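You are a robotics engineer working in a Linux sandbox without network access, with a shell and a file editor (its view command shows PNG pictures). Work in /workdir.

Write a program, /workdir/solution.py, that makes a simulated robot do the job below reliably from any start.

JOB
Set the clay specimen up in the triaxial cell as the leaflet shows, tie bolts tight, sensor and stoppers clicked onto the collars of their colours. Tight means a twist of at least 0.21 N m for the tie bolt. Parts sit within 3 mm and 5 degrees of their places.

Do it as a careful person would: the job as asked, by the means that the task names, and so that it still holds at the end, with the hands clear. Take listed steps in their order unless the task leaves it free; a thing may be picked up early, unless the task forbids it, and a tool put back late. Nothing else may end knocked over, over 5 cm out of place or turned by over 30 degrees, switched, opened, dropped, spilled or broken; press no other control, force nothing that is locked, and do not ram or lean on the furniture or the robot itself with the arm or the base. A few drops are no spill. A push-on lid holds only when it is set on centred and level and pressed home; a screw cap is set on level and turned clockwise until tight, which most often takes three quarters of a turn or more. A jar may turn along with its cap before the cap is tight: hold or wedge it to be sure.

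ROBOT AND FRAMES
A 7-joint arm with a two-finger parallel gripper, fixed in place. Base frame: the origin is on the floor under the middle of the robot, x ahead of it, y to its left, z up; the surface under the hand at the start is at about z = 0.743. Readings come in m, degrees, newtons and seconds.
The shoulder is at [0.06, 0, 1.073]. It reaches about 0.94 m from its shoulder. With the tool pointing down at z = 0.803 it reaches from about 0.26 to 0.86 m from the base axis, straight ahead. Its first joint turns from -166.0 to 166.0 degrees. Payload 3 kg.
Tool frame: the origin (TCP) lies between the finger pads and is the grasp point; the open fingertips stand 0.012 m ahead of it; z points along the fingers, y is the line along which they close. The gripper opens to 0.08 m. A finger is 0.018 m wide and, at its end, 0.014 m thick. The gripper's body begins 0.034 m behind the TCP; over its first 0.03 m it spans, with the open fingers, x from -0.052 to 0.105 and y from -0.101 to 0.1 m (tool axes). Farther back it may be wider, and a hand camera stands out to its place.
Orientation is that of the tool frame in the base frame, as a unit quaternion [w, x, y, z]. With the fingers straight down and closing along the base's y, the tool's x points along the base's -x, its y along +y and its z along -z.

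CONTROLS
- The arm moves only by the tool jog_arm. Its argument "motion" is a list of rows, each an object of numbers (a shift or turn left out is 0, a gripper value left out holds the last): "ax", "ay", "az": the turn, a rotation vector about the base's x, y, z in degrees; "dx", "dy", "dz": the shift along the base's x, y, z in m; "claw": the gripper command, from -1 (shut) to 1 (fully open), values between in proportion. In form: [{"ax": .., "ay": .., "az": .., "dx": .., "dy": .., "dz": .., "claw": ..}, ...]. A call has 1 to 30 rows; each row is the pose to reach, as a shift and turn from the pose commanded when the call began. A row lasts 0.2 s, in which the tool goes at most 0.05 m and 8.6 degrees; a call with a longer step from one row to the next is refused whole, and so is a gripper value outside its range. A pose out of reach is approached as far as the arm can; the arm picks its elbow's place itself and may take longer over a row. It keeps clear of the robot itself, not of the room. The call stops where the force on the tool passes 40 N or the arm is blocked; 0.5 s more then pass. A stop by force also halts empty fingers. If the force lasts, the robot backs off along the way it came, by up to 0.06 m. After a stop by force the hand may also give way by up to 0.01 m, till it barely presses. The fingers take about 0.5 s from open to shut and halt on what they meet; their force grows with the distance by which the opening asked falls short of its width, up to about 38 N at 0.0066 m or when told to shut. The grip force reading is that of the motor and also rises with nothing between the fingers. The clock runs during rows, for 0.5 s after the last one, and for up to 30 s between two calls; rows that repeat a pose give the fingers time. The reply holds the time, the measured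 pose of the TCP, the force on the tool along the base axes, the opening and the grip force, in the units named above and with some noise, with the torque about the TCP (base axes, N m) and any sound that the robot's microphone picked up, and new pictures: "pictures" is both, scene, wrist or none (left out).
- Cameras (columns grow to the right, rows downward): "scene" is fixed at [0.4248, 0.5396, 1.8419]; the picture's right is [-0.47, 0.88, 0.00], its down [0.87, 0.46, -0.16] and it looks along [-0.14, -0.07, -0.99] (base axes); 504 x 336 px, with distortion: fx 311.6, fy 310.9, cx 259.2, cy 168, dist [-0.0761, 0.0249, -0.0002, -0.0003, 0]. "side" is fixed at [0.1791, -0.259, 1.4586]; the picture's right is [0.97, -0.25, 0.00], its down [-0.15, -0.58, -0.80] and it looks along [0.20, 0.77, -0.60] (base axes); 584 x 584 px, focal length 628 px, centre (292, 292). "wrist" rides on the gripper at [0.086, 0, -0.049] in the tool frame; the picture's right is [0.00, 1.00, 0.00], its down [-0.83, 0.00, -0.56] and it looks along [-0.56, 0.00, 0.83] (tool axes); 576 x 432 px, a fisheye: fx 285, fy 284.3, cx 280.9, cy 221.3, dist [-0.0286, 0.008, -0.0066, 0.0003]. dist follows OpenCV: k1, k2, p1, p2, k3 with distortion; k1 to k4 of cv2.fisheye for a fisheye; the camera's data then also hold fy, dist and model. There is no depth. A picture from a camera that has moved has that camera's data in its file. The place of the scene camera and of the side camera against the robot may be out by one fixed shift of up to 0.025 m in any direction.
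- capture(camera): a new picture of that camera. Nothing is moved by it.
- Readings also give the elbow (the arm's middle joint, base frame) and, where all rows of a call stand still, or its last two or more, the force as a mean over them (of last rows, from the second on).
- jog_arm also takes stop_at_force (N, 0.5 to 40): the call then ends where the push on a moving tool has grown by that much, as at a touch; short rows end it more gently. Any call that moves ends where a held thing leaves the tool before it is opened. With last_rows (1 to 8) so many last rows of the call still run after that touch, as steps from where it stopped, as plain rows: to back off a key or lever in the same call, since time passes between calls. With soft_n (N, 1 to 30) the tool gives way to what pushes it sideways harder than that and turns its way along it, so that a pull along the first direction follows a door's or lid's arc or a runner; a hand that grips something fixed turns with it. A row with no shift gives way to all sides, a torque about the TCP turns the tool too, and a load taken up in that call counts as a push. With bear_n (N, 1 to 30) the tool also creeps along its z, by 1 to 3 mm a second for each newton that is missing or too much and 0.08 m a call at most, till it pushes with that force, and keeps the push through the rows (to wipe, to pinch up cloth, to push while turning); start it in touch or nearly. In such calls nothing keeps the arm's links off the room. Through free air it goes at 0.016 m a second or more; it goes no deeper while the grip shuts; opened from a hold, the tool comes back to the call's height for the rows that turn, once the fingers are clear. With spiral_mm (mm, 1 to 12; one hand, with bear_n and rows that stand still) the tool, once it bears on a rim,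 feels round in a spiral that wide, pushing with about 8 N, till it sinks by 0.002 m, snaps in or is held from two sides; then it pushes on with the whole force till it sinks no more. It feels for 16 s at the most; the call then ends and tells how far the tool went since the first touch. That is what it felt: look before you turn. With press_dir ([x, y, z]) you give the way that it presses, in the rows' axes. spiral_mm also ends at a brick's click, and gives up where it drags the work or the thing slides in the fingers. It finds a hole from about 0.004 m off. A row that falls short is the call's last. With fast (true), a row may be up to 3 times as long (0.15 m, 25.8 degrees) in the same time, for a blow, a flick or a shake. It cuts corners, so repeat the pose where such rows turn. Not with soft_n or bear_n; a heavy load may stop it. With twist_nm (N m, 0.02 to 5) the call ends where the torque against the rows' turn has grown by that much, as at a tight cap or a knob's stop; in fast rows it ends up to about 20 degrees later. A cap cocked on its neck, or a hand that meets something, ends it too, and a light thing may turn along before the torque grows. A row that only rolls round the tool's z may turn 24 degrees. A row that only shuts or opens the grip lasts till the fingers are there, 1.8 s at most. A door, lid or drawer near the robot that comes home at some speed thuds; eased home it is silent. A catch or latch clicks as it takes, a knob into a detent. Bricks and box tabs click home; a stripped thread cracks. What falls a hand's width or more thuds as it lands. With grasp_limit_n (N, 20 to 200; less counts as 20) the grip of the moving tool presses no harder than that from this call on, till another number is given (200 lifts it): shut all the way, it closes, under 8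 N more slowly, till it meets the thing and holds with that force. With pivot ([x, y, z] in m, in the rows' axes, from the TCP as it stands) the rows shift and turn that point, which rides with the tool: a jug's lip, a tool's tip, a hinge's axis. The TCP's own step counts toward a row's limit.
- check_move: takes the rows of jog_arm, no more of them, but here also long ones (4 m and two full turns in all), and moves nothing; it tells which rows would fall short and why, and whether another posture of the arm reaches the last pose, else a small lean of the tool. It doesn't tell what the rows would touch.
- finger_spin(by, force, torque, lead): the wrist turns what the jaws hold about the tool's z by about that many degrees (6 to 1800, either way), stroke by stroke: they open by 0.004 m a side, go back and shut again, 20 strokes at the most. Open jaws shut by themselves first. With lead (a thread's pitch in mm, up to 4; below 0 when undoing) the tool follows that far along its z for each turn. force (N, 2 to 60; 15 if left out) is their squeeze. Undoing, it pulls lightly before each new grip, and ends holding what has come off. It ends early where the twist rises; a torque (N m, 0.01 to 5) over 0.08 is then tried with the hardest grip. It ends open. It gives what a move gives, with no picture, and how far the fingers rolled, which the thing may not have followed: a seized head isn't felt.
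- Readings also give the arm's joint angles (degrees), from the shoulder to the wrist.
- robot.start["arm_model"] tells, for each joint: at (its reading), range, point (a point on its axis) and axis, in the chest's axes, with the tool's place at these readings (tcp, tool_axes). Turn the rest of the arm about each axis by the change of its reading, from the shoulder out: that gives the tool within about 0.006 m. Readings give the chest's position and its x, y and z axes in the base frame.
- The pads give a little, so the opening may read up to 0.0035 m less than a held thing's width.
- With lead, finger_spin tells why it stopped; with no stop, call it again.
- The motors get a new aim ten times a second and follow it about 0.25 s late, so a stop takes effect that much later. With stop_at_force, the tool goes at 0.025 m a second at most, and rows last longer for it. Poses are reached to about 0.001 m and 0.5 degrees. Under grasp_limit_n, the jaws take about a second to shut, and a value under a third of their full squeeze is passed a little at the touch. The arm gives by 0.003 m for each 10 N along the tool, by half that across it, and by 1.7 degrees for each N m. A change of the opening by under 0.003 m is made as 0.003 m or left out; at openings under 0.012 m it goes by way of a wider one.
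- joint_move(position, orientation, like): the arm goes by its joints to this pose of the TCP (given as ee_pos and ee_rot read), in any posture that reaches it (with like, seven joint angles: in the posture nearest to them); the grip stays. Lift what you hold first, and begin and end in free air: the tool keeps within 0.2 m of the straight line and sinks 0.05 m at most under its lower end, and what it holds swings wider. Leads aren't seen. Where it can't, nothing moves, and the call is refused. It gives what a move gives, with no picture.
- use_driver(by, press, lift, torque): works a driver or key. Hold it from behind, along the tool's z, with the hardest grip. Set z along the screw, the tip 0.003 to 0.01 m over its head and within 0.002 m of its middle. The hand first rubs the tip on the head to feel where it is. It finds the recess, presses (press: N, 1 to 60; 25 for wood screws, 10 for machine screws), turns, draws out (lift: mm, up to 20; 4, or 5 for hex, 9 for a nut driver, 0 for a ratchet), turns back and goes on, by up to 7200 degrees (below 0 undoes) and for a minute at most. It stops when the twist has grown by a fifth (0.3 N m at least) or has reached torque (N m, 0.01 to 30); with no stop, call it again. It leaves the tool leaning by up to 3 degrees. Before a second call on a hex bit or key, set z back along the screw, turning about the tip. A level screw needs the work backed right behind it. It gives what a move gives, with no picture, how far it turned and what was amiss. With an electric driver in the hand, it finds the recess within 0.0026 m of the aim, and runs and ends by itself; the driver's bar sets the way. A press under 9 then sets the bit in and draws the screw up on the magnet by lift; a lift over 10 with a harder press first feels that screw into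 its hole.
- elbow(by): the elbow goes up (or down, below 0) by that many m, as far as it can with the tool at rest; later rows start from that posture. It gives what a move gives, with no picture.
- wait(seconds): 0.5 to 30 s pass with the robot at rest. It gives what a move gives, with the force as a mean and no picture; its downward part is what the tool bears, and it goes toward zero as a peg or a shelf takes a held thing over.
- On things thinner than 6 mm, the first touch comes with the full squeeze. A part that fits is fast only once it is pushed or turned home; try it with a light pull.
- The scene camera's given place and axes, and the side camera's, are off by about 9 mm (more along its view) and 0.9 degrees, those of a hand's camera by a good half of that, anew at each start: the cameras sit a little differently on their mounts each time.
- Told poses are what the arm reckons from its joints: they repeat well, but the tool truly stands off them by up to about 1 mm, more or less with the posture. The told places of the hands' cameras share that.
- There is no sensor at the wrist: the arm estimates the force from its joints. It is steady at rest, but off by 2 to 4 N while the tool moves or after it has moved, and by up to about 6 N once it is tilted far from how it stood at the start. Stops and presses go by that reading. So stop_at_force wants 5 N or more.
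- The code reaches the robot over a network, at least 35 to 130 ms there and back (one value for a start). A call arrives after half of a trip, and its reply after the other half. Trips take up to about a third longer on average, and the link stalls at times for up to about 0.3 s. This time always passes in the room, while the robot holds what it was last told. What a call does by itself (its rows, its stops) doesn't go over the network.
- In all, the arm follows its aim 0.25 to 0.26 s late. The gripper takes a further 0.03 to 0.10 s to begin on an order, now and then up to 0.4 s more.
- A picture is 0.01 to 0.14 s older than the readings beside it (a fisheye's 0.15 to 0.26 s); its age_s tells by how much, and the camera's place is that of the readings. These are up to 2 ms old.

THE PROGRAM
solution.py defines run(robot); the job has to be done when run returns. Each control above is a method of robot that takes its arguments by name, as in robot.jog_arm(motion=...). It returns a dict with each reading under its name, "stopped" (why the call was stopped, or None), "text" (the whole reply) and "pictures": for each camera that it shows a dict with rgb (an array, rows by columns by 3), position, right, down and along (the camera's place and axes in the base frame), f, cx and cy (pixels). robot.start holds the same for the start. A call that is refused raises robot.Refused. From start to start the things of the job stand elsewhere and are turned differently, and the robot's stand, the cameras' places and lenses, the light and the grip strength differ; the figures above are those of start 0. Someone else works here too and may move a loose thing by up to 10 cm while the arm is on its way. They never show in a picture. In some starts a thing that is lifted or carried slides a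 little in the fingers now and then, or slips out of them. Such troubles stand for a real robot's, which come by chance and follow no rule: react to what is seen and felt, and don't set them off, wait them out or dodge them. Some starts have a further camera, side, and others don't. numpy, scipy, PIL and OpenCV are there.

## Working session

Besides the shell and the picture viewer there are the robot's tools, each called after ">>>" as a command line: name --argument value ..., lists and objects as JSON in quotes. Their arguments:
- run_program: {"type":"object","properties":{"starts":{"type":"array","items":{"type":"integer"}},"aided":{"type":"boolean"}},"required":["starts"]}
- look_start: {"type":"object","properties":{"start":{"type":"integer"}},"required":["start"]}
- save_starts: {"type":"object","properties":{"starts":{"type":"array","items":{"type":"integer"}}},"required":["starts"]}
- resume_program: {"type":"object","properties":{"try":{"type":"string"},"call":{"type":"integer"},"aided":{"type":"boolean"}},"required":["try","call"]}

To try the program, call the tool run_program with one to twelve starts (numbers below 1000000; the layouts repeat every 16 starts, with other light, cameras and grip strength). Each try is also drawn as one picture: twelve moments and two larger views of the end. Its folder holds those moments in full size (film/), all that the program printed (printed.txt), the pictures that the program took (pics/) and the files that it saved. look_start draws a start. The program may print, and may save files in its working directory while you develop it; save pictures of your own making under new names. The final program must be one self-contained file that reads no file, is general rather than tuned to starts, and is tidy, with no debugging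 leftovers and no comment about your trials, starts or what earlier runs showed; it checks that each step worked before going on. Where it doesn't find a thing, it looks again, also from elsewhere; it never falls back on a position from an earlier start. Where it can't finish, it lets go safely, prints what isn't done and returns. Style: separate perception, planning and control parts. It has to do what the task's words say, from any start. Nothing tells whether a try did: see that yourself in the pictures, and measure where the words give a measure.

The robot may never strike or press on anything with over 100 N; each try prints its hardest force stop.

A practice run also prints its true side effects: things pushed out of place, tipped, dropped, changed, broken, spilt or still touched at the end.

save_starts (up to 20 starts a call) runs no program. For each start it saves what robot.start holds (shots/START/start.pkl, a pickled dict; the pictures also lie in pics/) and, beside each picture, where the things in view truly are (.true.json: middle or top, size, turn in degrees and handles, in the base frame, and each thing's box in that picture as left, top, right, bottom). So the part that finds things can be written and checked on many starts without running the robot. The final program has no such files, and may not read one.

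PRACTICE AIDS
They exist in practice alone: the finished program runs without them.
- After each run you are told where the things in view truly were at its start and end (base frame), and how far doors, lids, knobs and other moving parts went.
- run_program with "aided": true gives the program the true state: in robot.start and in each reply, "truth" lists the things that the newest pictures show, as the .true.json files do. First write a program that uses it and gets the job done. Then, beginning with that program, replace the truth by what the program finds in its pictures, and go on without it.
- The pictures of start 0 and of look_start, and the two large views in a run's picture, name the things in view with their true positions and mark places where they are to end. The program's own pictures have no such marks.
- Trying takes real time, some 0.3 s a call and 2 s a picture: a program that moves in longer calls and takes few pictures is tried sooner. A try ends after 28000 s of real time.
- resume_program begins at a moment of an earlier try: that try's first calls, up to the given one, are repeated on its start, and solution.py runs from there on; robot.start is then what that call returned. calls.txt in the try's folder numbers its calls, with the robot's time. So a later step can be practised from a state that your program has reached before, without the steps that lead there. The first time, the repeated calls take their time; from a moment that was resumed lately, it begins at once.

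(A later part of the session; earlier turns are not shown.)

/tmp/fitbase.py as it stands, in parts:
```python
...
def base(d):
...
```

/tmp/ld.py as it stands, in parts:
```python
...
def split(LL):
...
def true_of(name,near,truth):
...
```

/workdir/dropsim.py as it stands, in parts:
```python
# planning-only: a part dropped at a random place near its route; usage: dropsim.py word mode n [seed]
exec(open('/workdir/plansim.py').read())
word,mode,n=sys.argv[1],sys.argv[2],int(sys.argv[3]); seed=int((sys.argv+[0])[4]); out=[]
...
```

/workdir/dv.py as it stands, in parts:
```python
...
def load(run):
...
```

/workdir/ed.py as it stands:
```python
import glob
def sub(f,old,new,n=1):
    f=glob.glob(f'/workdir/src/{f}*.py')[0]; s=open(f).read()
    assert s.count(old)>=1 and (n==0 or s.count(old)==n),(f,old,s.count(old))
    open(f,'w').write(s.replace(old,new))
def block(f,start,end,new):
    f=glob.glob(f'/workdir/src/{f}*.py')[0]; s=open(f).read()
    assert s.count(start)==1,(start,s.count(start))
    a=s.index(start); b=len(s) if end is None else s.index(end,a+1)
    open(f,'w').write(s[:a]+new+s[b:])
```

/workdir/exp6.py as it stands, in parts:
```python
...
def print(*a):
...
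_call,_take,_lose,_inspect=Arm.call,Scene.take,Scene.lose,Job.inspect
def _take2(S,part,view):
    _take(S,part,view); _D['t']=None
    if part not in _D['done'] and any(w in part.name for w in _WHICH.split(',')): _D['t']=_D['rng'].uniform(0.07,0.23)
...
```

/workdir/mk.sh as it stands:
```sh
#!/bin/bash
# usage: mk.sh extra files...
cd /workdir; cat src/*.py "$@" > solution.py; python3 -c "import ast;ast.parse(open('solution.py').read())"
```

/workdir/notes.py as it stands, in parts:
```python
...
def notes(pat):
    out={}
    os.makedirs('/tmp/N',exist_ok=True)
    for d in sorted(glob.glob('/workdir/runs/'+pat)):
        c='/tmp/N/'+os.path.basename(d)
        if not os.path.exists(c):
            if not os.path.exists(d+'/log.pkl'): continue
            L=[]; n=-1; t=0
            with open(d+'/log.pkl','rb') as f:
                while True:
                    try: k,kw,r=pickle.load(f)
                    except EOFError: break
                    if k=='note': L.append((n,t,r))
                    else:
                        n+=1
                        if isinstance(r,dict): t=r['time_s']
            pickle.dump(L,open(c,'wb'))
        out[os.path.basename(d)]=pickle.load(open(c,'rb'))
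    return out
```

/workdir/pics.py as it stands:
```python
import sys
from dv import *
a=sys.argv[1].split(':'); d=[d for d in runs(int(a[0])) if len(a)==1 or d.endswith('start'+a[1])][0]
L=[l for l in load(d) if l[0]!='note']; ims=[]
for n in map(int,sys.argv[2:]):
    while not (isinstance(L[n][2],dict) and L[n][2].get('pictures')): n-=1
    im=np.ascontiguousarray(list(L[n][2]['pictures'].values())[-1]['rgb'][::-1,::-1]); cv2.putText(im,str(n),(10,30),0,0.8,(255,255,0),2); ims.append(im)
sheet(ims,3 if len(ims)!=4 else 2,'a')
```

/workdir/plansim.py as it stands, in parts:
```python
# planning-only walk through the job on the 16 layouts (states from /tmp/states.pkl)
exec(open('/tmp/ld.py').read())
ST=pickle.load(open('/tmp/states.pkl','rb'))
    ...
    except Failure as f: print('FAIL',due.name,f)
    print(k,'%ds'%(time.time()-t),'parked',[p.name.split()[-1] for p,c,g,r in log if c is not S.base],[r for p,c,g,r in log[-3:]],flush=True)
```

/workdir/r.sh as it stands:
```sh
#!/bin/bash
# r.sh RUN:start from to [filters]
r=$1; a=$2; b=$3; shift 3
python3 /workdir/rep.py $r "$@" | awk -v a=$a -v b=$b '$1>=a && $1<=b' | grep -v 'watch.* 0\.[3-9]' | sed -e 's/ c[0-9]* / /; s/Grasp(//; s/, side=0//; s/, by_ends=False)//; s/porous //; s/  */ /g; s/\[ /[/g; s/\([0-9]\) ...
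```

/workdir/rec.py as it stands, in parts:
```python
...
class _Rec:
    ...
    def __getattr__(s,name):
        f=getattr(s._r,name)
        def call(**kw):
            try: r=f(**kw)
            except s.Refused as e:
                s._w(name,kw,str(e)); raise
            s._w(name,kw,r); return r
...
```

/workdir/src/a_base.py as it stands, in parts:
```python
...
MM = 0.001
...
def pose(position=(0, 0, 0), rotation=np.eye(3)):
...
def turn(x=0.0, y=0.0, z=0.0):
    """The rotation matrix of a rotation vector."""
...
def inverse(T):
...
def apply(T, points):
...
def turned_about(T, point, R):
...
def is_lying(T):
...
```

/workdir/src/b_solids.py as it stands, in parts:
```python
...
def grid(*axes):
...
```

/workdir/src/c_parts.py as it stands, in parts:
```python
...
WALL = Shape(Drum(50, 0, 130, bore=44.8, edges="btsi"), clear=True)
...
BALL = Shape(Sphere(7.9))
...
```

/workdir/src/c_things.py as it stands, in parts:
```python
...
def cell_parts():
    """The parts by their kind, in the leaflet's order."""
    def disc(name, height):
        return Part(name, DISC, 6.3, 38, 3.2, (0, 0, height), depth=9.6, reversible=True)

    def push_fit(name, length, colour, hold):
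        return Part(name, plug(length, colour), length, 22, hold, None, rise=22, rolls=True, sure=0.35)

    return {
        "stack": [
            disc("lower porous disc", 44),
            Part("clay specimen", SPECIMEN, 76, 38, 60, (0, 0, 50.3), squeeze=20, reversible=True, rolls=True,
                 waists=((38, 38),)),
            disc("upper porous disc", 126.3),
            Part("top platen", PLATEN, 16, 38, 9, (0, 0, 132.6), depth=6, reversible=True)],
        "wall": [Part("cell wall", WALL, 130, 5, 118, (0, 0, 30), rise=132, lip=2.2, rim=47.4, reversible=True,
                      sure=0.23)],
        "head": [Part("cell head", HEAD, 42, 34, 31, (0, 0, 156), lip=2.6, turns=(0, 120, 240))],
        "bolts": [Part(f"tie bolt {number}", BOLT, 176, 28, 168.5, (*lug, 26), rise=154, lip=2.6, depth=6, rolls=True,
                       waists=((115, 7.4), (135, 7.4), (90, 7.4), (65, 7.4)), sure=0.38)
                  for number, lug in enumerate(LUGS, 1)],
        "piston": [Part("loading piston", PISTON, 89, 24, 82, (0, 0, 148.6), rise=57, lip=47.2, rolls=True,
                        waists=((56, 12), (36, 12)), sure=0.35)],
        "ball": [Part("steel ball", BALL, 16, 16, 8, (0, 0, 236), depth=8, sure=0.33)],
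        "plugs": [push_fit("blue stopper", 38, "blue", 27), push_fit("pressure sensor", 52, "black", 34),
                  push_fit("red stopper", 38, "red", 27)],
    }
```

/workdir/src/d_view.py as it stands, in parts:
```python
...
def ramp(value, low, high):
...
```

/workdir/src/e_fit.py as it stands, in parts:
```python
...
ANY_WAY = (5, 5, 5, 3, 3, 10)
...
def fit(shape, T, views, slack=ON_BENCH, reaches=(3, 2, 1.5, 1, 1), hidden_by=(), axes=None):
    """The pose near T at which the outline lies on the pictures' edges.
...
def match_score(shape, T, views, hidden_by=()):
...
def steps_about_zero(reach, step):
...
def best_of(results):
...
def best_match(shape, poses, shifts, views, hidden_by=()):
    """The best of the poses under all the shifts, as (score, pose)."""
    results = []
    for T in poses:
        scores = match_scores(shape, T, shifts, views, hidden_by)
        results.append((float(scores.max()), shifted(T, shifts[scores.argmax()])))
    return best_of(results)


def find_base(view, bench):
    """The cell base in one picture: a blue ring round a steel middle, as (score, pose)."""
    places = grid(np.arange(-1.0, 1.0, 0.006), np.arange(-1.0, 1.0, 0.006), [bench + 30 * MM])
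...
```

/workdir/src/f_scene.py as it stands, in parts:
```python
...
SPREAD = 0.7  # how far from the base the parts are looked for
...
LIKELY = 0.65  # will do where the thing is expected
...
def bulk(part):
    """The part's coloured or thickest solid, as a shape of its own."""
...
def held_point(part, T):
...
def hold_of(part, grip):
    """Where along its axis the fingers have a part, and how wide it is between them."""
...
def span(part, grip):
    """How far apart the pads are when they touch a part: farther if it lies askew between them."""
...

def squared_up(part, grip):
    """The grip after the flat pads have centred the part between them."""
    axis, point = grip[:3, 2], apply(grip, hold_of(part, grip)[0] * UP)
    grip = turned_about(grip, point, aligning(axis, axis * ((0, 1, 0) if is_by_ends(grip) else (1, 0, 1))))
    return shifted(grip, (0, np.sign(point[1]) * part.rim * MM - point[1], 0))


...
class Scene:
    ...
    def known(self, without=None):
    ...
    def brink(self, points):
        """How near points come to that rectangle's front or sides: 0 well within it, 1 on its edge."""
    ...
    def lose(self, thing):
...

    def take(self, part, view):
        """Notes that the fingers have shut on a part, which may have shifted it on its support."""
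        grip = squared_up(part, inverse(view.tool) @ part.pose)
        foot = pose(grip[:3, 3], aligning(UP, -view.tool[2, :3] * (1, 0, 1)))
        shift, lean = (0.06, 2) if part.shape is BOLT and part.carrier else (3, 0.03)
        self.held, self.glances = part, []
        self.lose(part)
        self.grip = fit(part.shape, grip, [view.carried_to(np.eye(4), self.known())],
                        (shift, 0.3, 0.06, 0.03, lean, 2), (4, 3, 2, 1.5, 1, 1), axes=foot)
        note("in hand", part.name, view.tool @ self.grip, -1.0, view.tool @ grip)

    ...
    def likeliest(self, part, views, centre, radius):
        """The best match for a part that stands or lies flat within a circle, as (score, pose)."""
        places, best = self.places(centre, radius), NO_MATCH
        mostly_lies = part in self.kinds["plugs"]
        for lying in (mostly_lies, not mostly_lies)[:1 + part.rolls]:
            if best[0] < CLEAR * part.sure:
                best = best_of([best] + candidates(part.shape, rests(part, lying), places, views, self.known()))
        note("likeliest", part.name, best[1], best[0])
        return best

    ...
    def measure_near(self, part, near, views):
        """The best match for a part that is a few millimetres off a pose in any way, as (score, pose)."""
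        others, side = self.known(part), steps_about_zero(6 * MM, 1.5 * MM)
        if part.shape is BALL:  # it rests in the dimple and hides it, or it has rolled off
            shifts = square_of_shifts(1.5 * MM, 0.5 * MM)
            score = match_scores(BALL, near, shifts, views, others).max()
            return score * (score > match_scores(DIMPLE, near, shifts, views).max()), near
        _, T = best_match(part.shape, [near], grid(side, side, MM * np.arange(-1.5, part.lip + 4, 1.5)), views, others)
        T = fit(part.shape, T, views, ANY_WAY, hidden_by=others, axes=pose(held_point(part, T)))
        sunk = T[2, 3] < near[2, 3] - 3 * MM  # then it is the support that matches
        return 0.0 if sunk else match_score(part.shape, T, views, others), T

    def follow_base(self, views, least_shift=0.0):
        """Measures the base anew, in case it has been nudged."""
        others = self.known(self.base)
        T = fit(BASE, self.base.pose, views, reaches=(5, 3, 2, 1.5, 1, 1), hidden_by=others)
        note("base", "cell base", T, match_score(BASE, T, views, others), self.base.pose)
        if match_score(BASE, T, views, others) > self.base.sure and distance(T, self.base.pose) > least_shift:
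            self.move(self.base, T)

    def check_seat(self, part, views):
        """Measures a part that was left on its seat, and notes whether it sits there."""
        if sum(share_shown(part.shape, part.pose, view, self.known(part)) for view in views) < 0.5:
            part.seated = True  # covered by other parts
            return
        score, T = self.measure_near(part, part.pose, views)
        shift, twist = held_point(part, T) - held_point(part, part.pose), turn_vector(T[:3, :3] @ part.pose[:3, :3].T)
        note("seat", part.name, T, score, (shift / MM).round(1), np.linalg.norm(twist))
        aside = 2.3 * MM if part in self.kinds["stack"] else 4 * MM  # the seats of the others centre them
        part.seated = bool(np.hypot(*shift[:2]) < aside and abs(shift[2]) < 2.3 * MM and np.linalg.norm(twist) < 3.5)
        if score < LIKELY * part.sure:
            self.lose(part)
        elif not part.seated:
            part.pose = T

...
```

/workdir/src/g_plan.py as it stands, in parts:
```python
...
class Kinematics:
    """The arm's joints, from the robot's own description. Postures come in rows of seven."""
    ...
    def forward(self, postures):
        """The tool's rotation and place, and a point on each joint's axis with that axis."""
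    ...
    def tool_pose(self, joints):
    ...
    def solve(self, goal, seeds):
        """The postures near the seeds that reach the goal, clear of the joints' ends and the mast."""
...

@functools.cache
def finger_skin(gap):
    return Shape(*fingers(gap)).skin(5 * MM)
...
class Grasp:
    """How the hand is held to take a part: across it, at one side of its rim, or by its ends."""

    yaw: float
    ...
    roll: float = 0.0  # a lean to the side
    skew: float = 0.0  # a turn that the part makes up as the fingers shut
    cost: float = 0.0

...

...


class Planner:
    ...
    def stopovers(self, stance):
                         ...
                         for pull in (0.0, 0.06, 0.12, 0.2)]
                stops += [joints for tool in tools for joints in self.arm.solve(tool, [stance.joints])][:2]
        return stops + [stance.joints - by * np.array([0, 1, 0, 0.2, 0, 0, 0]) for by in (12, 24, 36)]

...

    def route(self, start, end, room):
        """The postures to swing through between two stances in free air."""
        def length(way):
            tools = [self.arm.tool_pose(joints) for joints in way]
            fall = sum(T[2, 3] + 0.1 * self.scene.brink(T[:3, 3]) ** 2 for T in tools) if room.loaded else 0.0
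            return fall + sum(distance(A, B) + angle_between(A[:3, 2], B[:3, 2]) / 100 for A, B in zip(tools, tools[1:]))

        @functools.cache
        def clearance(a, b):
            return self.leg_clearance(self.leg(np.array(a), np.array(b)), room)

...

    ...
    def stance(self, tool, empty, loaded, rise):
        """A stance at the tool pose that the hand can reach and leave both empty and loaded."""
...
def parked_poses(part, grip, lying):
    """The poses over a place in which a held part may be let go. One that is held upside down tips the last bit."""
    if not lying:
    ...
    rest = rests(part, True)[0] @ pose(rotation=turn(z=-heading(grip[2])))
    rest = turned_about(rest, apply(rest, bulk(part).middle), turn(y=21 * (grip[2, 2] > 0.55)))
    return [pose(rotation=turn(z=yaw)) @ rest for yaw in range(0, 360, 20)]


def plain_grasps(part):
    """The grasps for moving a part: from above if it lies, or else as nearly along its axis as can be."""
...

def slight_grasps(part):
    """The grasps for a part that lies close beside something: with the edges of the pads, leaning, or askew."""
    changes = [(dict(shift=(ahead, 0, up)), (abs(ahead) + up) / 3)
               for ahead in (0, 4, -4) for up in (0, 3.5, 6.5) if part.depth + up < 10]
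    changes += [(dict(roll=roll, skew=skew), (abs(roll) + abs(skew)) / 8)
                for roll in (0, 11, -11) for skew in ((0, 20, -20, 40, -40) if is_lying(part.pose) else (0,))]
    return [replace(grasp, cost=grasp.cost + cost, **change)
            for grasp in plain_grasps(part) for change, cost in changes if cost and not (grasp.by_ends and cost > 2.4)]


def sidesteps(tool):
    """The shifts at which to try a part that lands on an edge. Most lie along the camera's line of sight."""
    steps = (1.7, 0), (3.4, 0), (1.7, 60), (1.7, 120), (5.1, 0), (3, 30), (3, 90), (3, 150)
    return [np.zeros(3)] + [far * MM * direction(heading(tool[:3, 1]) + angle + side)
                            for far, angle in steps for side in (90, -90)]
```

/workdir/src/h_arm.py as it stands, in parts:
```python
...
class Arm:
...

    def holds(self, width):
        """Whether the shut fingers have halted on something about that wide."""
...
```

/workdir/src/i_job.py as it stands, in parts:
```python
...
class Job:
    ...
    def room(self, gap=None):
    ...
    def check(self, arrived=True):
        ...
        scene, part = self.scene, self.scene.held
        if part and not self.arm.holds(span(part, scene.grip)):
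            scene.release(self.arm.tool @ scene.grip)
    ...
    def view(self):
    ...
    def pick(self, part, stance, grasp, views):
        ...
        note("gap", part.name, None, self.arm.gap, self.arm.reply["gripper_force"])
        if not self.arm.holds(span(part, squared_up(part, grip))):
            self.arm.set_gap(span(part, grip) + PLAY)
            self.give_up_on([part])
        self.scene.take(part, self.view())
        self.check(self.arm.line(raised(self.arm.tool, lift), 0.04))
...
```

```bash
cd /workdir && python3 calls.py 27:52 909-912 | cut -c1-260; python3 - <<'EOF'
from notes import *
L=notes('027*52')['027_start52']
for n,t,r in L:
    if r[0]=='pick' and n in(907,922,937): print(r[3][0][30:])
EOF
python3 pics.py 27:52 910 942; W=140 ./r.sh 27:55 189 420 search confirm pick gap setback seat watch | grep -v 'down\|touch' | sed 's/, by_ends=False//; s/, shift=(0, 0, 0)//; s/, roll=0.0//; s/, skew=0.0//; s/np.float64//g'
```

```text
909 joint_move {'position': [0.54, 0.537, 0.812], 'like': [38.0, 50.0, 13.0, 83.0, -13.0, 48.0, -65.0]} -> ee_pos: [0.5404, 0.5373, 0.8115]; ft_force: [0.4, 0.5, 0.6]; wrist_torque: [-0.02, -0.05, 0.09]; finger_gap: 0.0343; gripper_force: 0.1; joint angles: [3
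910 jog_arm {'motion': (2, {}), 'pictures': 'wrist'} -> ee_pos: [0.5404, 0.5371, 0.8116]; ft_force: [0.3, 0.2, 0.7]; mean force: [0.39, 0.23, 0.72]; wrist_torque: [0.0, -0.07, 0.09]; finger_gap: 0.0343; gripper_force: 0.0; joint angles: [37.7, 50.2, 13.3, 82.9
911 jog_arm {'motion': (3, {'dx': 0.0001, 'dy': 0.0007, 'dz': -0.06, 'az': 0.2684}), 'stop_at_force': 10} -> ee_pos: [0.5408, 0.5384, 0.7597]; ft_force: [-0.7, -0.3, 1.2]; wrist_torque: [0.04, -0.15, 0.17]; finger_gap: 0.034; gripper_force: 0.1; joint angles: 
912 jog_arm {'motion': (5, {'dz': 0.05})} -> ee_pos: [0.5406, 0.5374, 0.8088]; ft_force: [-0.7, 1.2, -0.8]; wrist_torque: [-0.15, -0.2, -0.04]; finger_gap: 0.0343; gripper_force: 0.1; joint angles: [37.5, 50.6, 13.6, 82.7, -14.1, 48.3, -64.6]
pitch=0, hold=27, side=0, by_ends=False, shift=(0, 0, 0), roll=0.0, skew=0.0, cost=0.0)
pitch=0, hold=27, side=0, by_ends=False, shift=(0, 0, 0), roll=0.0, skew=0.0, cost=0.0)
pitch=0, hold=27, side=0, by_ends=False, shift=(0, 0, 0), roll=0.0, skew=0.0, cost=0.0)
189 t365 setback set the upper disc in the upper porous disc slipped out of the fingers
198 t381 search upper disc err [-0.1 0.3 -0.1] tilt 0.0/0 0.929 None
202 t388 seat clay specimen err [0.4 -0.1 -0.4] tilt 0.0/0 0.89 [0.6 0.8 0.5] 0.0907
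204 t392 pick upper disc yaw=(15.0), pitch=0, hold=3.2, cos [30 34 0 127 0 19 
207 t397 confirm upper disc err [54.2 23.8 -0.1] tilt 0.0/0 0.118
207 t397 setback set the upper disc in the upper porous disc had left its place
217 t415 search upper disc err [0.3 0 -0.1] tilt 0.0/0 0.927 None
221 t423 seat clay specimen err [0.1 -0.2 -0.5] tilt 0.2/0 0.881 [0.4 0.7 0.4] 0.209
223 t428 pick upper disc yaw=(90.0), pitch=0, hold=3.2, cos [31 28 0 139 0 12 
226 t432 confirm upper disc err [0.3 -0.2 -0.1] tilt 0.0/0 0.888
228 t435 confirm upper disc err [0.2 -0.3 -0.1] tilt 0.0/0 0.742
230 t438 gap upper disc 0.036 36
250 t467 seat upper disc err [0.2 -0.5 -1.1] tilt 0.6/0 0.804 [0.5 0.3 0.7] 0.624
252 t472 pick top platen yaw=(75.0), pitch=0, hold=9, cost= [37 28 0 139 0 12 
255 t476 confirm top platen err [-0.2 -0.4 -0.3] tilt 0.0/0 0.947
257 t480 confirm top platen err [-0.4 -0.2 -0.3] tilt 0.0/0 0.918
259 t482 gap top platen 0.0373 35.9
266 t493 setback set the top platen in the top platen slipped out of the fingers
275 t507 search top platen err [0.9 0.4 -2.8] tilt 0.0/0 0.869 None
279 t514 seat upper disc err [0 -0.5 -0.8] tilt 0.6/0 0.84 [0.3 0.3 1 ] 0.591
281 t519 pick top platen yaw=(45.0), pitch=10, hold=9, cost [50 33 -1 131 -1 6
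284 t523 confirm top platen err [1 1.9 -2.7] tilt 0.0/0 0.842
286 t528 confirm top platen err [1 1.9 -2.7] tilt 0.0/0 0.52
288 t530 gap top platen 0.0374 36.1
309 t565 seat top platen err [0.2 -0.3 -1.2] tilt 0.5/0 0.891 [5.4 -3.5 0.5] 0.472
309 t565 setback set the top platen in the top platen does not sit right
313 t573 seat upper disc err [2.8 -1.2 4.8] tilt 2.5/0 0.661 [3 -1.3 5.6] 2.54
317 t582 seat clay specimen err [-0.3 -0.2 -0.7] tilt 0.5/0 0.845 [0.9 0.4 0.2] 0.521
319 t586 pick top platen yaw=(345.0), pitch=0, hold=9, cost [51 28 0 110 0 43 
322 t591 confirm top platen err [0.8 -0.5 -1.2] tilt 0.5/0 0.928
324 t594 confirm top platen err [0.9 -0.5 -1.3] tilt 0.5/0 0.814
326 t596 gap top platen 0.0372 36.2
344 t622 pick upper disc yaw=(60.0), pitch=0, hold=3.2, cos [52 28 0 110 0 42 
347 t626 confirm upper disc err [-2.2 -2.1 3.7] tilt 2.5/0 0.489
349 t629 confirm upper disc err [-1.4 -2.8 3.7] tilt 2.5/0 0.244
350 t630 setback set the upper disc in the upper porous disc had left its place
359 t646 search upper disc err [-0.2 0.5 -1 ] tilt 0.2/0 0.755 cell base
363 t683 seat clay specimen err [-0.5 0 -6.9] tilt 0.2/0 0 [0.8 0.9 -5.9] 0.217
367 t691 seat lower disc err [-0.8 0.1 1.3] tilt 0.5/0 0.601 [0.4 1 2.4] 0.539
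375 t707 search clay specimen err [-0.4 0.2 -0 ] tilt 0.2/0 0.78 None
377 t740 pick upper disc yaw=(30.0), pitch=0, hold=3.2, cos [52 28 0 110 0 42 
380 t744 confirm upper disc err [-0.5 0.4 -1 ] tilt 0.2/0 0.793
382 t747 confirm upper disc err [-0.4 0.4 -0.9] tilt 0.2/0 0.828
384 t749 gap upper disc 0.0362 35.9
402 t778 pick clay specimen yaw=(60.0), pitch=0, hold=60, cost [52 31 0 110 0 
405 t783 confirm clay specimen err [-0.5 -0 -0.2] tilt 0.2/0 0.869
407 t786 confirm clay specimen err [-0.5 0.2 -0.2] tilt 0.2/0 0.848
409 t789 gap clay specimen 0.0377 17.5
```

View /workdir/tmp/a.png

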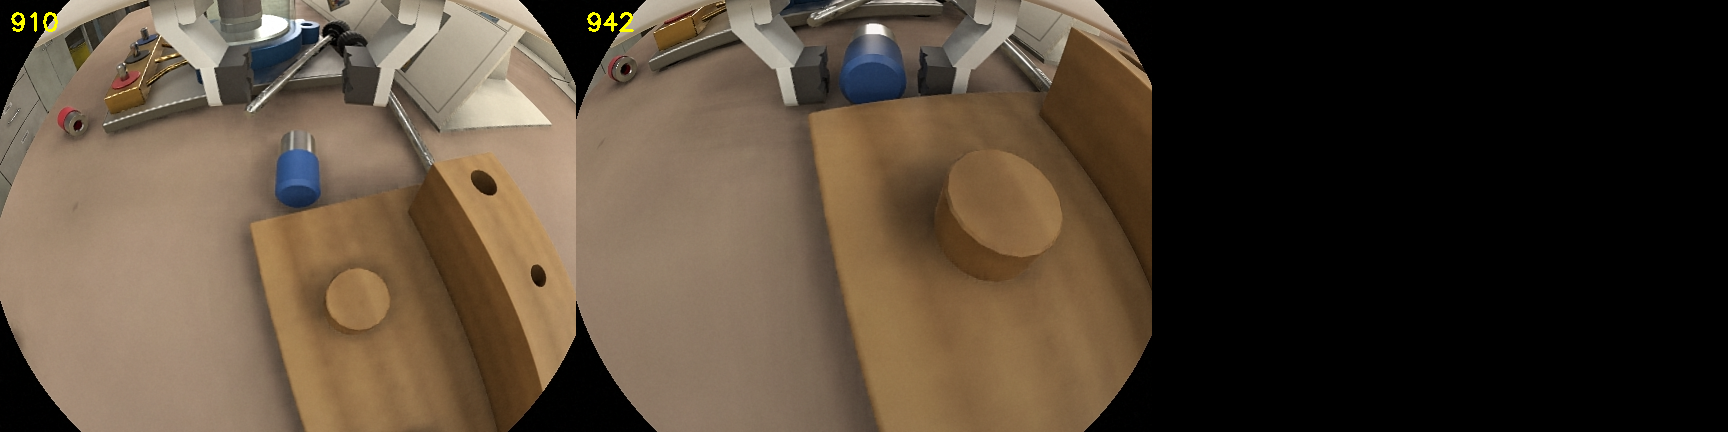

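```bash
cd /workdir && cat > /tmp/q6.py <<'EOF'
exec(open('/tmp/ld.py').read())
import os
def stream(d):
    with open(d+'/log.pkl','rb') as f:
        while True:
            try: yield pickle.load(f)
            except EOFError: return
os.makedirs('/tmp/S',exist_ok=True)
for d in sorted(glob.glob('/workdir/runs/'+sys.argv[1])):
    n=-1; pics=[]; st=None; E=[]; done=[]
    for k,kw,r in stream(d):
        if k=='note':
            if r[0]=='step': st=r[3][0]; done=[]
            if r[0]=='base': B=r[2]
            if r[0]=='seat': E.append(dict(tag=os.path.basename(d)[1:].replace('start','')+'_%d'%n,name=r[1],T=r[2],rest=r[3],state=st,B=B,calls=pics[-2:],done=list(done)))
            if r[0] in('search','pick','seat','confirm'): done.append(r[:4])
            continue
        n+=1
        if isinstance(r,dict) and r.get('pictures'): pics=pics[-2:]+[r]
    pickle.dump(E,open('/tmp/S/'+os.path.basename(d),'wb'))
EOF
python3 /tmp/q6.py '02[2-4]*' & python3 /tmp/q6.py '02[57]*'; wait; cat > /tmp/q7.py <<'EOF'
exec(open('/tmp/ld.py').read())
R=collections.defaultdict(list)
for f in sorted(glob.glob('/tmp/S/*')):
    seen=set()
    for e in pickle.load(open(f,'rb')):
        if not any(w in e['name'] for w in('disc','speci','platen')) or not any(x[0]=='pick' and x[1]==e['name'] for x in e['done']): continue
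        tr=[x for r in e['calls'] for x in r.get('truth') or []]; b=next((x for x in tr if x['name']=='cell base'),None); x=true_of(e['name'],e['T'][:3,3],tr)
        if not b or not x: continue
        ax=np.array(b['centre'])[:2]+0.02115*e['B'][:2,1]; t=(np.array(x['centre'])[:2]-ax)/MM; m=e['rest'][1][:2]
        R[e['name']].append((np.hypot(*m),np.hypot(*t),np.hypot(*(m-t)),e['tag']))
for k,v in R.items():
    a=np.array([x[:3] for x in v]); print(k,len(v),'median',np.median(a,0).round(1),'err90',np.percentile(a[:,2],90).round(1),[(x[3],'%.1f/%.1f'%x[:2]) for x in v if max(x[:2])>1.7])
EOF
python3 /tmp/q7.py
```

```text
lower porous disc 36 median [1.  1.3 0.6] err90 1.1 [('22_15_106', '1.2/1.9'), ('24_37_83', '1.3/2.1'), ('24_38_122', '1.2/2.2'), ('25_41_155', '1.6/2.3'), ('25_44_110', '1.5/2.2'), ('25_44_182', '1.8/2.2'), ('27_53_120', '1.5/2.1'), ('27_54_153', '1.4/2.7'), ('27_55_454', '1.7/1.6')]
clay specimen 31 median [0.6 1.1 0.7] err90 1.1 [('22_6_147', '0.8/2.0'), ('25_41_301', '1.3/2.3'), ('27_52_185', '1.9/2.5'), ('27_54_212', '3.4/4.7'), ('27_57_303', '1.1/2.0')]
upper porous disc 31 median [0.6 1.1 0.7] err90 1.1 [('24_37_140', '1.2/2.2'), ('25_41_356', '1.3/2.1'), ('25_50_250', '0.9/1.9'), ('27_51_286', '1.2/1.7'), ('27_57_400', '1.6/2.3')]
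top platen 32 median [0.7 0.9 0.7] err90 1.2 [('22_6_204', '0.7/2.3'), ('24_37_170', '1.3/2.1'), ('24_38_209', '0.9/2.2'), ('25_40_278', '0.7/1.8'), ('25_49_325', '0.9/2.0'), ('27_52_309', '0.9/2.5'), ('27_55_309', '6.4/6.2')]
```

```bash
cd /workdir && cat > /tmp/q7.py <<'EOF'
exec(open('/tmp/ld.py').read()); sys.path.insert(0,'/workdir')
from notes import notes
R=collections.defaultdict(list); A=notes('02[2-7]*'); K=Kinematics(pickle.load(open('/workdir/shots/0/start.pkl','rb')))
for f in sorted(glob.glob('/tmp/S/*')):
    L=A[f.split('/')[-1]]
    for e in pickle.load(open(f,'rb')):
        if not any(w in e['name'] for w in('disc','speci','platen','wall','piston')) or not any(x[0]=='pick' and x[1]==e['name'] for x in e['done']): continue
        tr=[x for r in e['calls'] for x in r.get('truth') or []]; b=next((x for x in tr if x['name']=='cell base'),None); x=true_of(e['name'],e['T'][:3,3],tr)
        if not b or not x: continue
        n=int(e['tag'].split('_')[-1]); q=[r[3][0] for m,t,r in L if m<n and r[0]=='set'][-1]; dn=[r[3][0] for m,t,r in L if m<n and r[0]=='down'][-1][:2]
        ax=np.array(b['centre'])[:2]+0.02115*e['B'][:2,1]; t=(np.array(x['centre'])[:2]-ax)/MM; m=e['rest'][1][:2]; B=e['B'][:2,:2]; H=K.tool_pose(q)[:2,:2]
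        if np.hypot(*m)<3: R[e['name']].append(np.r_[m@B,t@B,(e['B'][:2,3]-ax)/MM@B,(e['T'][:2,3]-x['centre'][:2])/MM@B,dn@B,m@H])
print(b)
print('meas  true  base-err  part-err  down  meas(hand)')
for k,v in R.items(): print(k,len(v),np.mean(v,0).round(1).reshape(-1,2).tolist(),'sd',np.std(v,0).round(1))
EOF
python3 /tmp/q7.py
```

```text
{'name': 'cell base', 'centre': [0.433, 0.504, 0.753], 'size': [0.16, 0.207, 0.046], 'yaw': -60.0, 'tilt': 0, 'foot_top_z': [0.73, 0.776]}
meas  true  base-err  part-err  down  meas(hand)
lower porous disc 36 [[-0.4, 0.5], [-0.5, 0.9], [0.0, 0.6], [0.0, 0.3], [-0.1, 0.3], [-0.6, -0.3]] sd [0.6 0.6 0.6 0.8 0.5 0.7 0.5 0.5 0.4 0.4 0.7 0.4]
clay specimen 30 [[0.1, 0.4], [0.3, 0.7], [0.0, 0.7], [-0.2, 0.3], [-0.1, 0.1], [0.2, -0.3]] sd [0.5 0.5 0.7 0.7 0.6 0.6 0.7 0.7 0.4 0.4 0.5 0.5]
upper porous disc 31 [[0.0, 0.3], [0.1, 0.8], [0.0, 0.6], [-0.0, 0.2], [-0.0, 0.4], [-0.1, 0.0]] sd [0.5 0.5 0.6 0.8 0.6 0.6 0.5 0.5 0.3 0.4 0.6 0.4]
top platen 31 [[-0.1, 0.3], [0.1, 0.8], [0.1, 0.6], [-0.2, 0.2], [-0.1, 0.3], [-0.2, -0.2]] sd [0.4 0.4 0.7 0.7 0.7 0.6 0.4 0.5 0.4 0.2 0.4 0.5]
cell wall 28 [[-0.2, 0.1], [0.1, 0.6], [0.0, 0.7], [-0.1, 0.6], [-0.0, 0.1], [-0.0, -0.2]] sd [0.3 0.4 0.5 0.5 0.7 0.7 0.7 0.7 0.3 0.3 0.4 0.4]
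loading piston 21 [[-0.2, 0.7], [0.0, 0.4], [-0.0, 0.6], [-1.1, 0.5], [-0.1, -0.0], [-0.0, -0.4]] sd [0.5 0.5 0.6 0.5 0.9 0.7 0.9 0.9 0.4 0.4 0.7 0.6]
```

```bash
cd /workdir && cat > e.sh <<'EOF'
#!/bin/bash
# e.sh RUN:start from to [kinds]: compact episode listing
r=$1; a=$2; b=$3; shift 3
W=400 /workdir/r.sh $r $a $b ${@:-search confirm pick gap setback seat watch} | grep -v 'STOP' | sed -E 's/, by_ends=False//; s/, shift=\(0, 0, 0\)//; s/, roll=0(.0)?//; s/, skew=0(.0)?//; s/np.float64//g; s/(yaw=\(?-?[0-9]+)\.[0-9]+/\1/; s/, cost=[0-9.]*\)?//; s/setback .* in the /SB /' | cut -c1-${W:-130}
EOF
chmod +x e.sh; ./e.sh 27:54 261 425; echo; ./e.sh 27:57 915 1000; cat runs/027_start56/crash.txt | tail -12
```

```text
261 t525 SB upper porous disc slipped out of the fingers
270 t540 search upper disc err [-0.1 0.3 -1.3] tilt 89.7/90 0.81 None
274 t577 seat clay specimen err [0.3 0.2 -0.5] tilt 0.2/0 0.855 [-0.1 0.4 0.5] 0.183
277 t584 pick upper disc yaw=135, pitch=-20, hold=3.2, [-47 35 1 129 1 -4 -182]
283 t592 confirm upper disc err [-0 0.2 -1.3] tilt 90.3/90 0.713
285 t598 confirm upper disc err [-0.4 0.6 -1.2] tilt 90.3/90 0.76
287 t601 gap upper disc 0.0366 31.6
314 t652 search upper disc err [143.1 -51.7 21.9] tilt 22.2/90 0.604 None
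333 t714 search upper disc err [140.3 -49.4 24.9] tilt 18.6/90 0.63 None
335 t726 pick upper disc yaw=(366), pitch=-20, hold=3.2 [-3 49 0 82 -9 68 -6]
338 t731 confirm upper disc err [141.9 -47.9 24.9] tilt 18.6/90 0.539
340 t734 confirm upper disc err [141.8 -48.2 24.9] tilt 18.6/90 0.307
342 t737 gap upper disc 0 24
344 t740 SB upper porous disc had left its place
353 t757 search upper disc err [138.9 -40 22.6] tilt 12.8/90 0.686 None
357 t795 seat clay specimen err [0 -0.1 -0.6] tilt 0.1/0 0.863 [-0.3 0.2 0.3] 0.152
357 t795 pick upper disc yaw=(294), pitch=10, hold=3.2, [2 38 -7 110 -8 25 69]
360 t805 confirm upper disc err [140.8 -43.8 22.6] tilt 12.8/90 0.334
360 t805 watch cell head 0.0941
360 t805 SB cell head had left its place
369 t825 search cell head err [-0.3 -0.4 -0.2] tilt 0.0/0 yaw 0.2 0.852 None
373 t839 seat clay specimen err [-0.2 -0 -0.2] tilt 0.1/0 0.871 [-0.6 0.3 0.7] 0.154
373 t839 pick upper disc yaw=(281), pitch=10, hold=3.2, [-7 38 2 110 -22 25 92]
376 t849 confirm upper disc err [134.6 -36.8 22.6] tilt 12.8/90 0.139
376 t849 SB upper porous disc had left its place
385 t869 search upper disc err [169.7 41.1 -46.8] tilt 40.8/0 0.663 None
393 t912 search upper disc err [201.2 73.2 28.2] tilt 86.7/0 0.329 None
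411 t957 search upper disc err [-143.1 -193.9 -24.9] tilt 1.4/0 0.43 parts holder
415 t972 seat clay specimen err [0.5 0.2 -0.2] tilt 0.1/0 0.859 [0.1 0.4 0.8] 0.194
417 t977 pick top platen yaw=(30), pitch=0, hold=9 [9 50 -0 90 0 40 -21]
420 t982 confirm top platen err [0.4 -0.5 -0.3] tilt 0.0/0 0.958
422 t985 confirm top platen err [0.5 -0.4 -0.3] tilt 0.0/0 0.944
424 t987 gap top platen 0.037 32

915 t2028 SB pressure sensor slipped out of the fingers
926 t2044 search pressure sensor err [0.2 0.1 0.2] tilt 90.0/90 0.68 None
936 t2091 search pressure sensor err [0.2 0.4 0.2] tilt 90.0/90 0.633 None
938 t2103 watch red stopper 0.0474
938 t2103 SB red stopper had left its place
946 t2119 search red stopper err [-0.5 -0.7 0.2] tilt 90.0/90 0.646 None
948 t2125 pick pressure sensor yaw=-5, pitch=0, hold=34, skew=40 [70 36 -0 118 -0 26 35]
951 t2129 confirm pressure sensor err [-0.2 0.4 0.2] tilt 90.0/90 0.716
953 t2133 confirm pressure sensor err [0.2 0.4 0.3] tilt 90.0/90 0.843
955 t2135 gap pressure sensor 0.0364 26.7
957 t2138 SB pressure sensor had left its place
969 t2158 search pressure sensor err [-0.2 -0.4 0.2] tilt 90.0/90 0.648 None
971 t2186 pick pressure sensor yaw=-0, pitch=10, hold=34, skew=40, cos [77 35 -7 123 -7 13 39]
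974 t2190 confirm pressure sensor err [-0.8 -0.2 0.2] tilt 90.0/90 0.689
976 t2194 confirm pressure sensor err [0.1 -0.1 0.2] tilt 90.0/90 0.855
978 t2196 gap pressure sensor 0.0361 26.5
980 t2199 SB pressure sensor had left its place
991 t2218 search pressure sensor err [0.2 0.3 0.2] tilt 90.0/90 0.668 None
993 t2246 pick red stopper yaw=73, pitch=0, hold=27, cos [76 30 -0 130 -0 20 3]
996 t2250 confirm red stopper err [-0.8 -1.2 0.2] tilt 90.0/90 0.699
998 t2254 confirm red stopper err [-0.9 -1.1 0 ] tilt 90.0/90 0.686
1000 t2256 gap red stopper 0.0205 26.8
    self.put_down()
    ~~~~~~~~~~~~~^^
  File "solution.py", line 2247, in put_down
    plan, carrier = (nesting, scene.holder) if nesting else (self.planner.parking(part, scene.grip), None)
                                                             ~~~~~~~~~~~~~~~~~~~~^^^^^^^^^^^^^^^^^^
  File "solution.py", line 1778, in parking
    for lying, spot in itertools.product((False, True)[part.shape is BOLT:], self.free_spots(part)):
                                                                             ~~~~~~~~~~~~~~~^^^^^^
  File "solution.py", line 1748, in free_spots
    + np.linalg.norm(spots - part.last_seen[:3, 3], axis=1) / 0.3)
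                             ~~~~~~~~~~~~~~^^^^^^^
TypeError: 'NoneType' object is not subscriptable
```

```bash
cd /workdir && cat > /tmp/e.py <<'EOF'
from ed import *
sub('c_t','''                      sure=0.23)],''','''                      rolls=True, sure=0.23)],''')
sub('f_','''        for lying in (mostly_lies, not mostly_lies)[:1 + part.rolls]:
''','''        may_lie = part.rolls and (part.shape is not WALL or radius < SPREAD)  # it is too faint to tell from afar
        for lying in (mostly_lies, not mostly_lies)[:1 + may_lie]:
''')
block('f_','''        _, T = best_match(part.shape, [near], grid(side, side, MM * np.arange(-1.5''','    def follow_base','''        results = []
        for heights, favour in ((np.arange(-1, 2), 1.0), (np.arange(2.5, part.lip + 4, 1.5), 0.9)):
            _, T = best_match(part.shape, [near], grid(side, side, MM * heights), views, others)
            T = fit(part.shape, T, views, ANY_WAY, (2, 1.5, 1, 1), others, pose(held_point(part, T)))
            sunk = T[2, 3] < near[2, 3] - 3 * MM  # then it is the support that matches
            results.append((0.0 if sunk else favour * match_score(part.shape, T, views, others), T))
        return best_of(results)

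''')
sub('f_','''        others, side = self.known(part), steps_about_zero(6 * MM, 1.5 * MM)
        if part.shape is BALL''','''        others, side = self.known(part), steps_about_zero(6 * MM, 1.2 * MM)
        if part.shape is BALL''')
sub('f_','''        aside = 2.3 * MM if part in self.kinds["stack"] else 4 * MM  # the seats of the others centre them
''','''        aside, need = (2.1 * MM, 1.3) if part in self.kinds["stack"] else (4 * MM, LIKELY)  # the others' seats centre them
''')
sub('f_','''        if score < LIKELY * part.sure:
            self.lose(part)
        elif not''','''        if score < need * part.sure:
            self.lose(part)
        elif not''')
# skewed holds
sub('f_','''    def take(self, part, view):
        """Notes that the fingers have shut on a part, which may have shifted it on its support."""
        grip = squared_up(part, inverse(view.tool) @ part.pose)
''','''    def take(self, part, view, gap):
        """Notes that the fingers have shut on a part, which may have shifted it on its support."""
        grip = inverse(view.tool) @ part.pose
        grip = squared_up(part, grip) if gap < hold_of(part, grip)[1] + 4 * MM else grip
''')
sub('f_','''def squared_up(part, grip):''','''def fills(part, grip, gap):
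    """Whether shut fingers that have halted at this gap can have the part between them."""
    return max(hold_of(part, grip)[1] - 5 * MM, 1.2 * MM) < gap < span(part, grip) + 4 * MM


def squared_up(part, grip):''')
block('h_','    def holds(self, width):','    def call(','')
sub('i_','not self.arm.holds(span(part, scene.grip))','not fills(part, scene.grip, self.arm.gap)')
sub('i_','not self.arm.holds(span(part, squared_up(part, grip)))','not fills(part, grip, self.arm.gap)')
sub('i_','self.scene.take(part, self.view())','self.scene.take(part, self.view(), self.arm.gap)')
sub('g_','# a turn that the part makes up as the fingers shut','# a turn against the part, which is then pinched between the edges of the pads')
block('g_','def slight_grasps(part):','def sidesteps','''def slight_grasps(part):
    """The grasps for a part that lies close beside something: with the edges of the pads, leaning, or askew."""
    shifts = np.vstack([grid([0, 4, -4, 7, -7], [0, 4, -4], [0]), grid([0, 4, -4], [0], [3.5, 6.5])])
    grasps = []
    for grasp in plain_grasps(part):
        skews = (0, 20, -20, 40, -40) if is_lying(part.pose) and abs(grasp.pitch) < 25 and not grasp.by_ends else (0,)
        grasps += [replace(grasp, shift=shift, cost=grasp.cost + np.abs(shift).sum() / 3)
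                   for shift in shifts if part.depth + shift[2] < 10]
        grasps += [replace(grasp, roll=roll, skew=skew, cost=grasp.cost + (abs(roll) + abs(skew)) / 8)
                   for roll, skew in itertools.product((0, 11, -11), skews)]
    return grasps


''')
sub('g_','''    """The poses over a place in which a held part may be let go. One that is held upside down tips the last bit."""''','''    """The poses over a place in which a held part may be let go. One held upside down or on edge tips the last bit."""''')
sub('g_','''    rest = turned_about(rest, apply(rest, bulk(part).middle), turn(y=21 * (grip[2, 2] > 0.55)))
''','''    tip = 21 * (grip[2, 2] > 0.55) if part.rolls else 35
    rest = turned_about(rest, apply(rest, bulk(part).middle), turn(y=tip))
''')
# routes
sub('g_','''                stops += [joints for tool in tools for joints in self.arm.solve(tool, [stance.joints])][:2]
''','''                stops += [joints for tool in tools for joints in self.arm.solve(tool, [stance.joints])][:3]
''')
block('g_','''        def length(way):''','''        @functools.cache
        def clearance''','''        def length(way):
            turns, places = self.arm.forward(np.array(way))[:2]
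            steps = np.linalg.norm(np.diff(places, axis=0), axis=1)
            leans = sum(map(angle_between, turns[:-1, :, 2], turns[1:, :, 2]))
            return steps.sum() + leans / 100 + (self.hazard(places, steps) if room.loaded else 0.0)

''')
sub('g_','''    def route(self, start, end, room):''','''    def hazard(self, places, steps):
        """How badly a load may fare if it falls on a way: from a height, off the bench, or behind the cell."""
        points = np.linspace(places[:-1], places[1:], 9).reshape(-1, 3)
        behind = ramp(apply(inverse(self.scene.base.pose), points)[:, 1], -0.02, 0.05) * self.scene.held.rolls
        return np.average(3 * points[:, 2] + 0.3 * self.scene.brink(points) ** 2 + 0.8 * behind,
                          weights=np.tile(steps + 1e-6, 9))

    def route(self, start, end, room):''')
s=open('/workdir/exp6.py').read().replace('_take2(S,part,view)','_take2(S,part,view,gap)').replace('_take(S,part,view)','_take(S,part,view,gap)'); open('/workdir/exp6.py','w').write(s)
s=open('/workdir/plansim.py').read().replace("[r for p,c,g,r in log[-3:]]","' | '.join(r for p,c,g,r in log if c is S.base and any(w in p.name for w in (sys.argv+['stopper,sensor'])[2].split(',')))"); open('/workdir/plansim.py','w').write(s)
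EOF
python3 -c "exec(open('/tmp/e.py').read())" && ./mk.sh rec.py;  (python3 plansim.py 'range(0,16,2)' wall,bolt > /tmp/p0.txt 2>&1 & python3 plansim.py 'range(1,16,2)' wall,bolt > /tmp/p1.txt 2>&1; wait); cat /tmp/p0.txt /tmp/p1.txt
```

```text
0 33s parked ['sensor'] z260/359 y-75/-162 n3 | z326/439 y36/-51 n4 | z332/439 y12/-84 n5 | z315/374 y67/-31 n2
2 35s parked ['stopper', 'sensor'] z239/359 y-70/-150 n4 | z360/439 y-16/-57 n4 | z366/439 y-24/-31 n3 | z313/374 y-26/-48 n1
4 32s parked [] z290/359 y-44/-80 n2 | z342/439 y1/-54 n5 | z332/439 y-10/-40 n5 | z286/374 y5/-39 n3
6 30s parked ['stopper'] z236/359 y-26/-58 n6 | z346/439 y-14/-59 n3 | z332/439 y-22/-57 n5 | z287/374 y-10/-54 n3
8 25s parked [] z261/359 y-72/-117 n3 | z338/374 y40/-37 n4 | z332/439 y25/-84 n5 | z282/374 y48/-31 n4
10 32s parked ['stopper', 'sensor', 'stopper'] z265/359 y-39/-54 n4 | z346/439 y-7/-50 n3 | z349/439 y-22/-49 n4 | z297/374 y-8/-47 n2
12 44s parked ['stopper', 'stopper'] z260/359 y-106/-156 n3 | z378/439 y-8/-52 n2 | z348/439 y-31/-52 n4 | z307/374 y-19/-31 n3
14 21s parked [] z249/282 y-20/-53 n4 | z342/439 y26/-50 n5 | z332/439 y10/-84 n5 | z282/374 y37/-42 n4
1 38s parked ['wall', 'stopper'] z275/359 y-29/-75 n3 | z342/439 y16/-56 n5 | z325/439 y12/-32 n4 | z287/374 y23/-32 n3
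3 28s parked [] z270/359 y-43/-104 n4 | z326/439 y27/-53 n4 | z332/439 y-4/-86 n5 | z287/374 y33/-31 n3
5 27s parked ['sensor', 'stopper'] z270/359 y-42/-102 n4 | z338/375 y18/-66 n4 | z332/439 y7/-86 n5 | z286/374 y48/-31 n3
7 18s parked [] z242/360 y-31/-79 n4 | z346/439 y-9/-53 n3 | z349/439 y-21/-47 n4 | z297/374 y-2/-40 n2
9 43s parked ['wall', 'sensor', 'stopper'] z246/359 y-85/-169 n3 | z326/439 y40/-54 n4 | z332/439 y-5/-88 n5 | z286/374 y11/-32 n3
11 31s parked ['sensor'] z280/359 y-38/-90 n3 | z346/439 y11/-50 n3 | z348/439 y-4/-31 n4 | z286/374 y25/-31 n3
13 32s parked ['stopper', 'sensor'] z261/359 y-58/-99 n3 | z326/439 y45/-48 n4 | z332/439 y5/-82 n5 | z297/374 y27/-31 n2
15 18s parked [] z250/359 y-25/-44 n4 | z346/439 y-4/-51 n3 | z349/439 y-20/-45 n4 | z297/374 y-7/-46 n2
```

```bash
cd /workdir && ls && cat mk.sh && wc -l src/* && python3 /tmp/lint.py | head -30
```

```text
calls.py
ctl.py
drop.py
drops.py
dropsim.py
dv.py
e.sh
ed.py
exp1.py
exp2.py
exp3.py
exp4.py
exp5.py
exp6.py
geo.py
inh.py
jolt.py
mk.sh
notes.py
old
ov.py
pics
pics.py
plansim.py
r.sh
rec.py
rep.py
replay.py
runs
shots
slides.py
slips.py
solution.py
spins.py
src
start0
stats.py
tmp
trk.py
turns.py
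#!/bin/bash
# usage: mk.sh extra files...
cd /workdir; cat src/*.py "$@" > solution.py; python3 -c "import ast;ast.parse(open('solution.py').read())"
   121 src/a_base.py
   205 src/b_solids.py
    74 src/c_parts.py
    67 src/c_things.py
   182 src/d_view.py
   245 src/e_fit.py
   445 src/f_scene.py
   521 src/g_plan.py
    86 src/h_arm.py
   427 src/i_job.py
  2373 total
undefined STATE 2426
long 1314 123
long 1821 121
```

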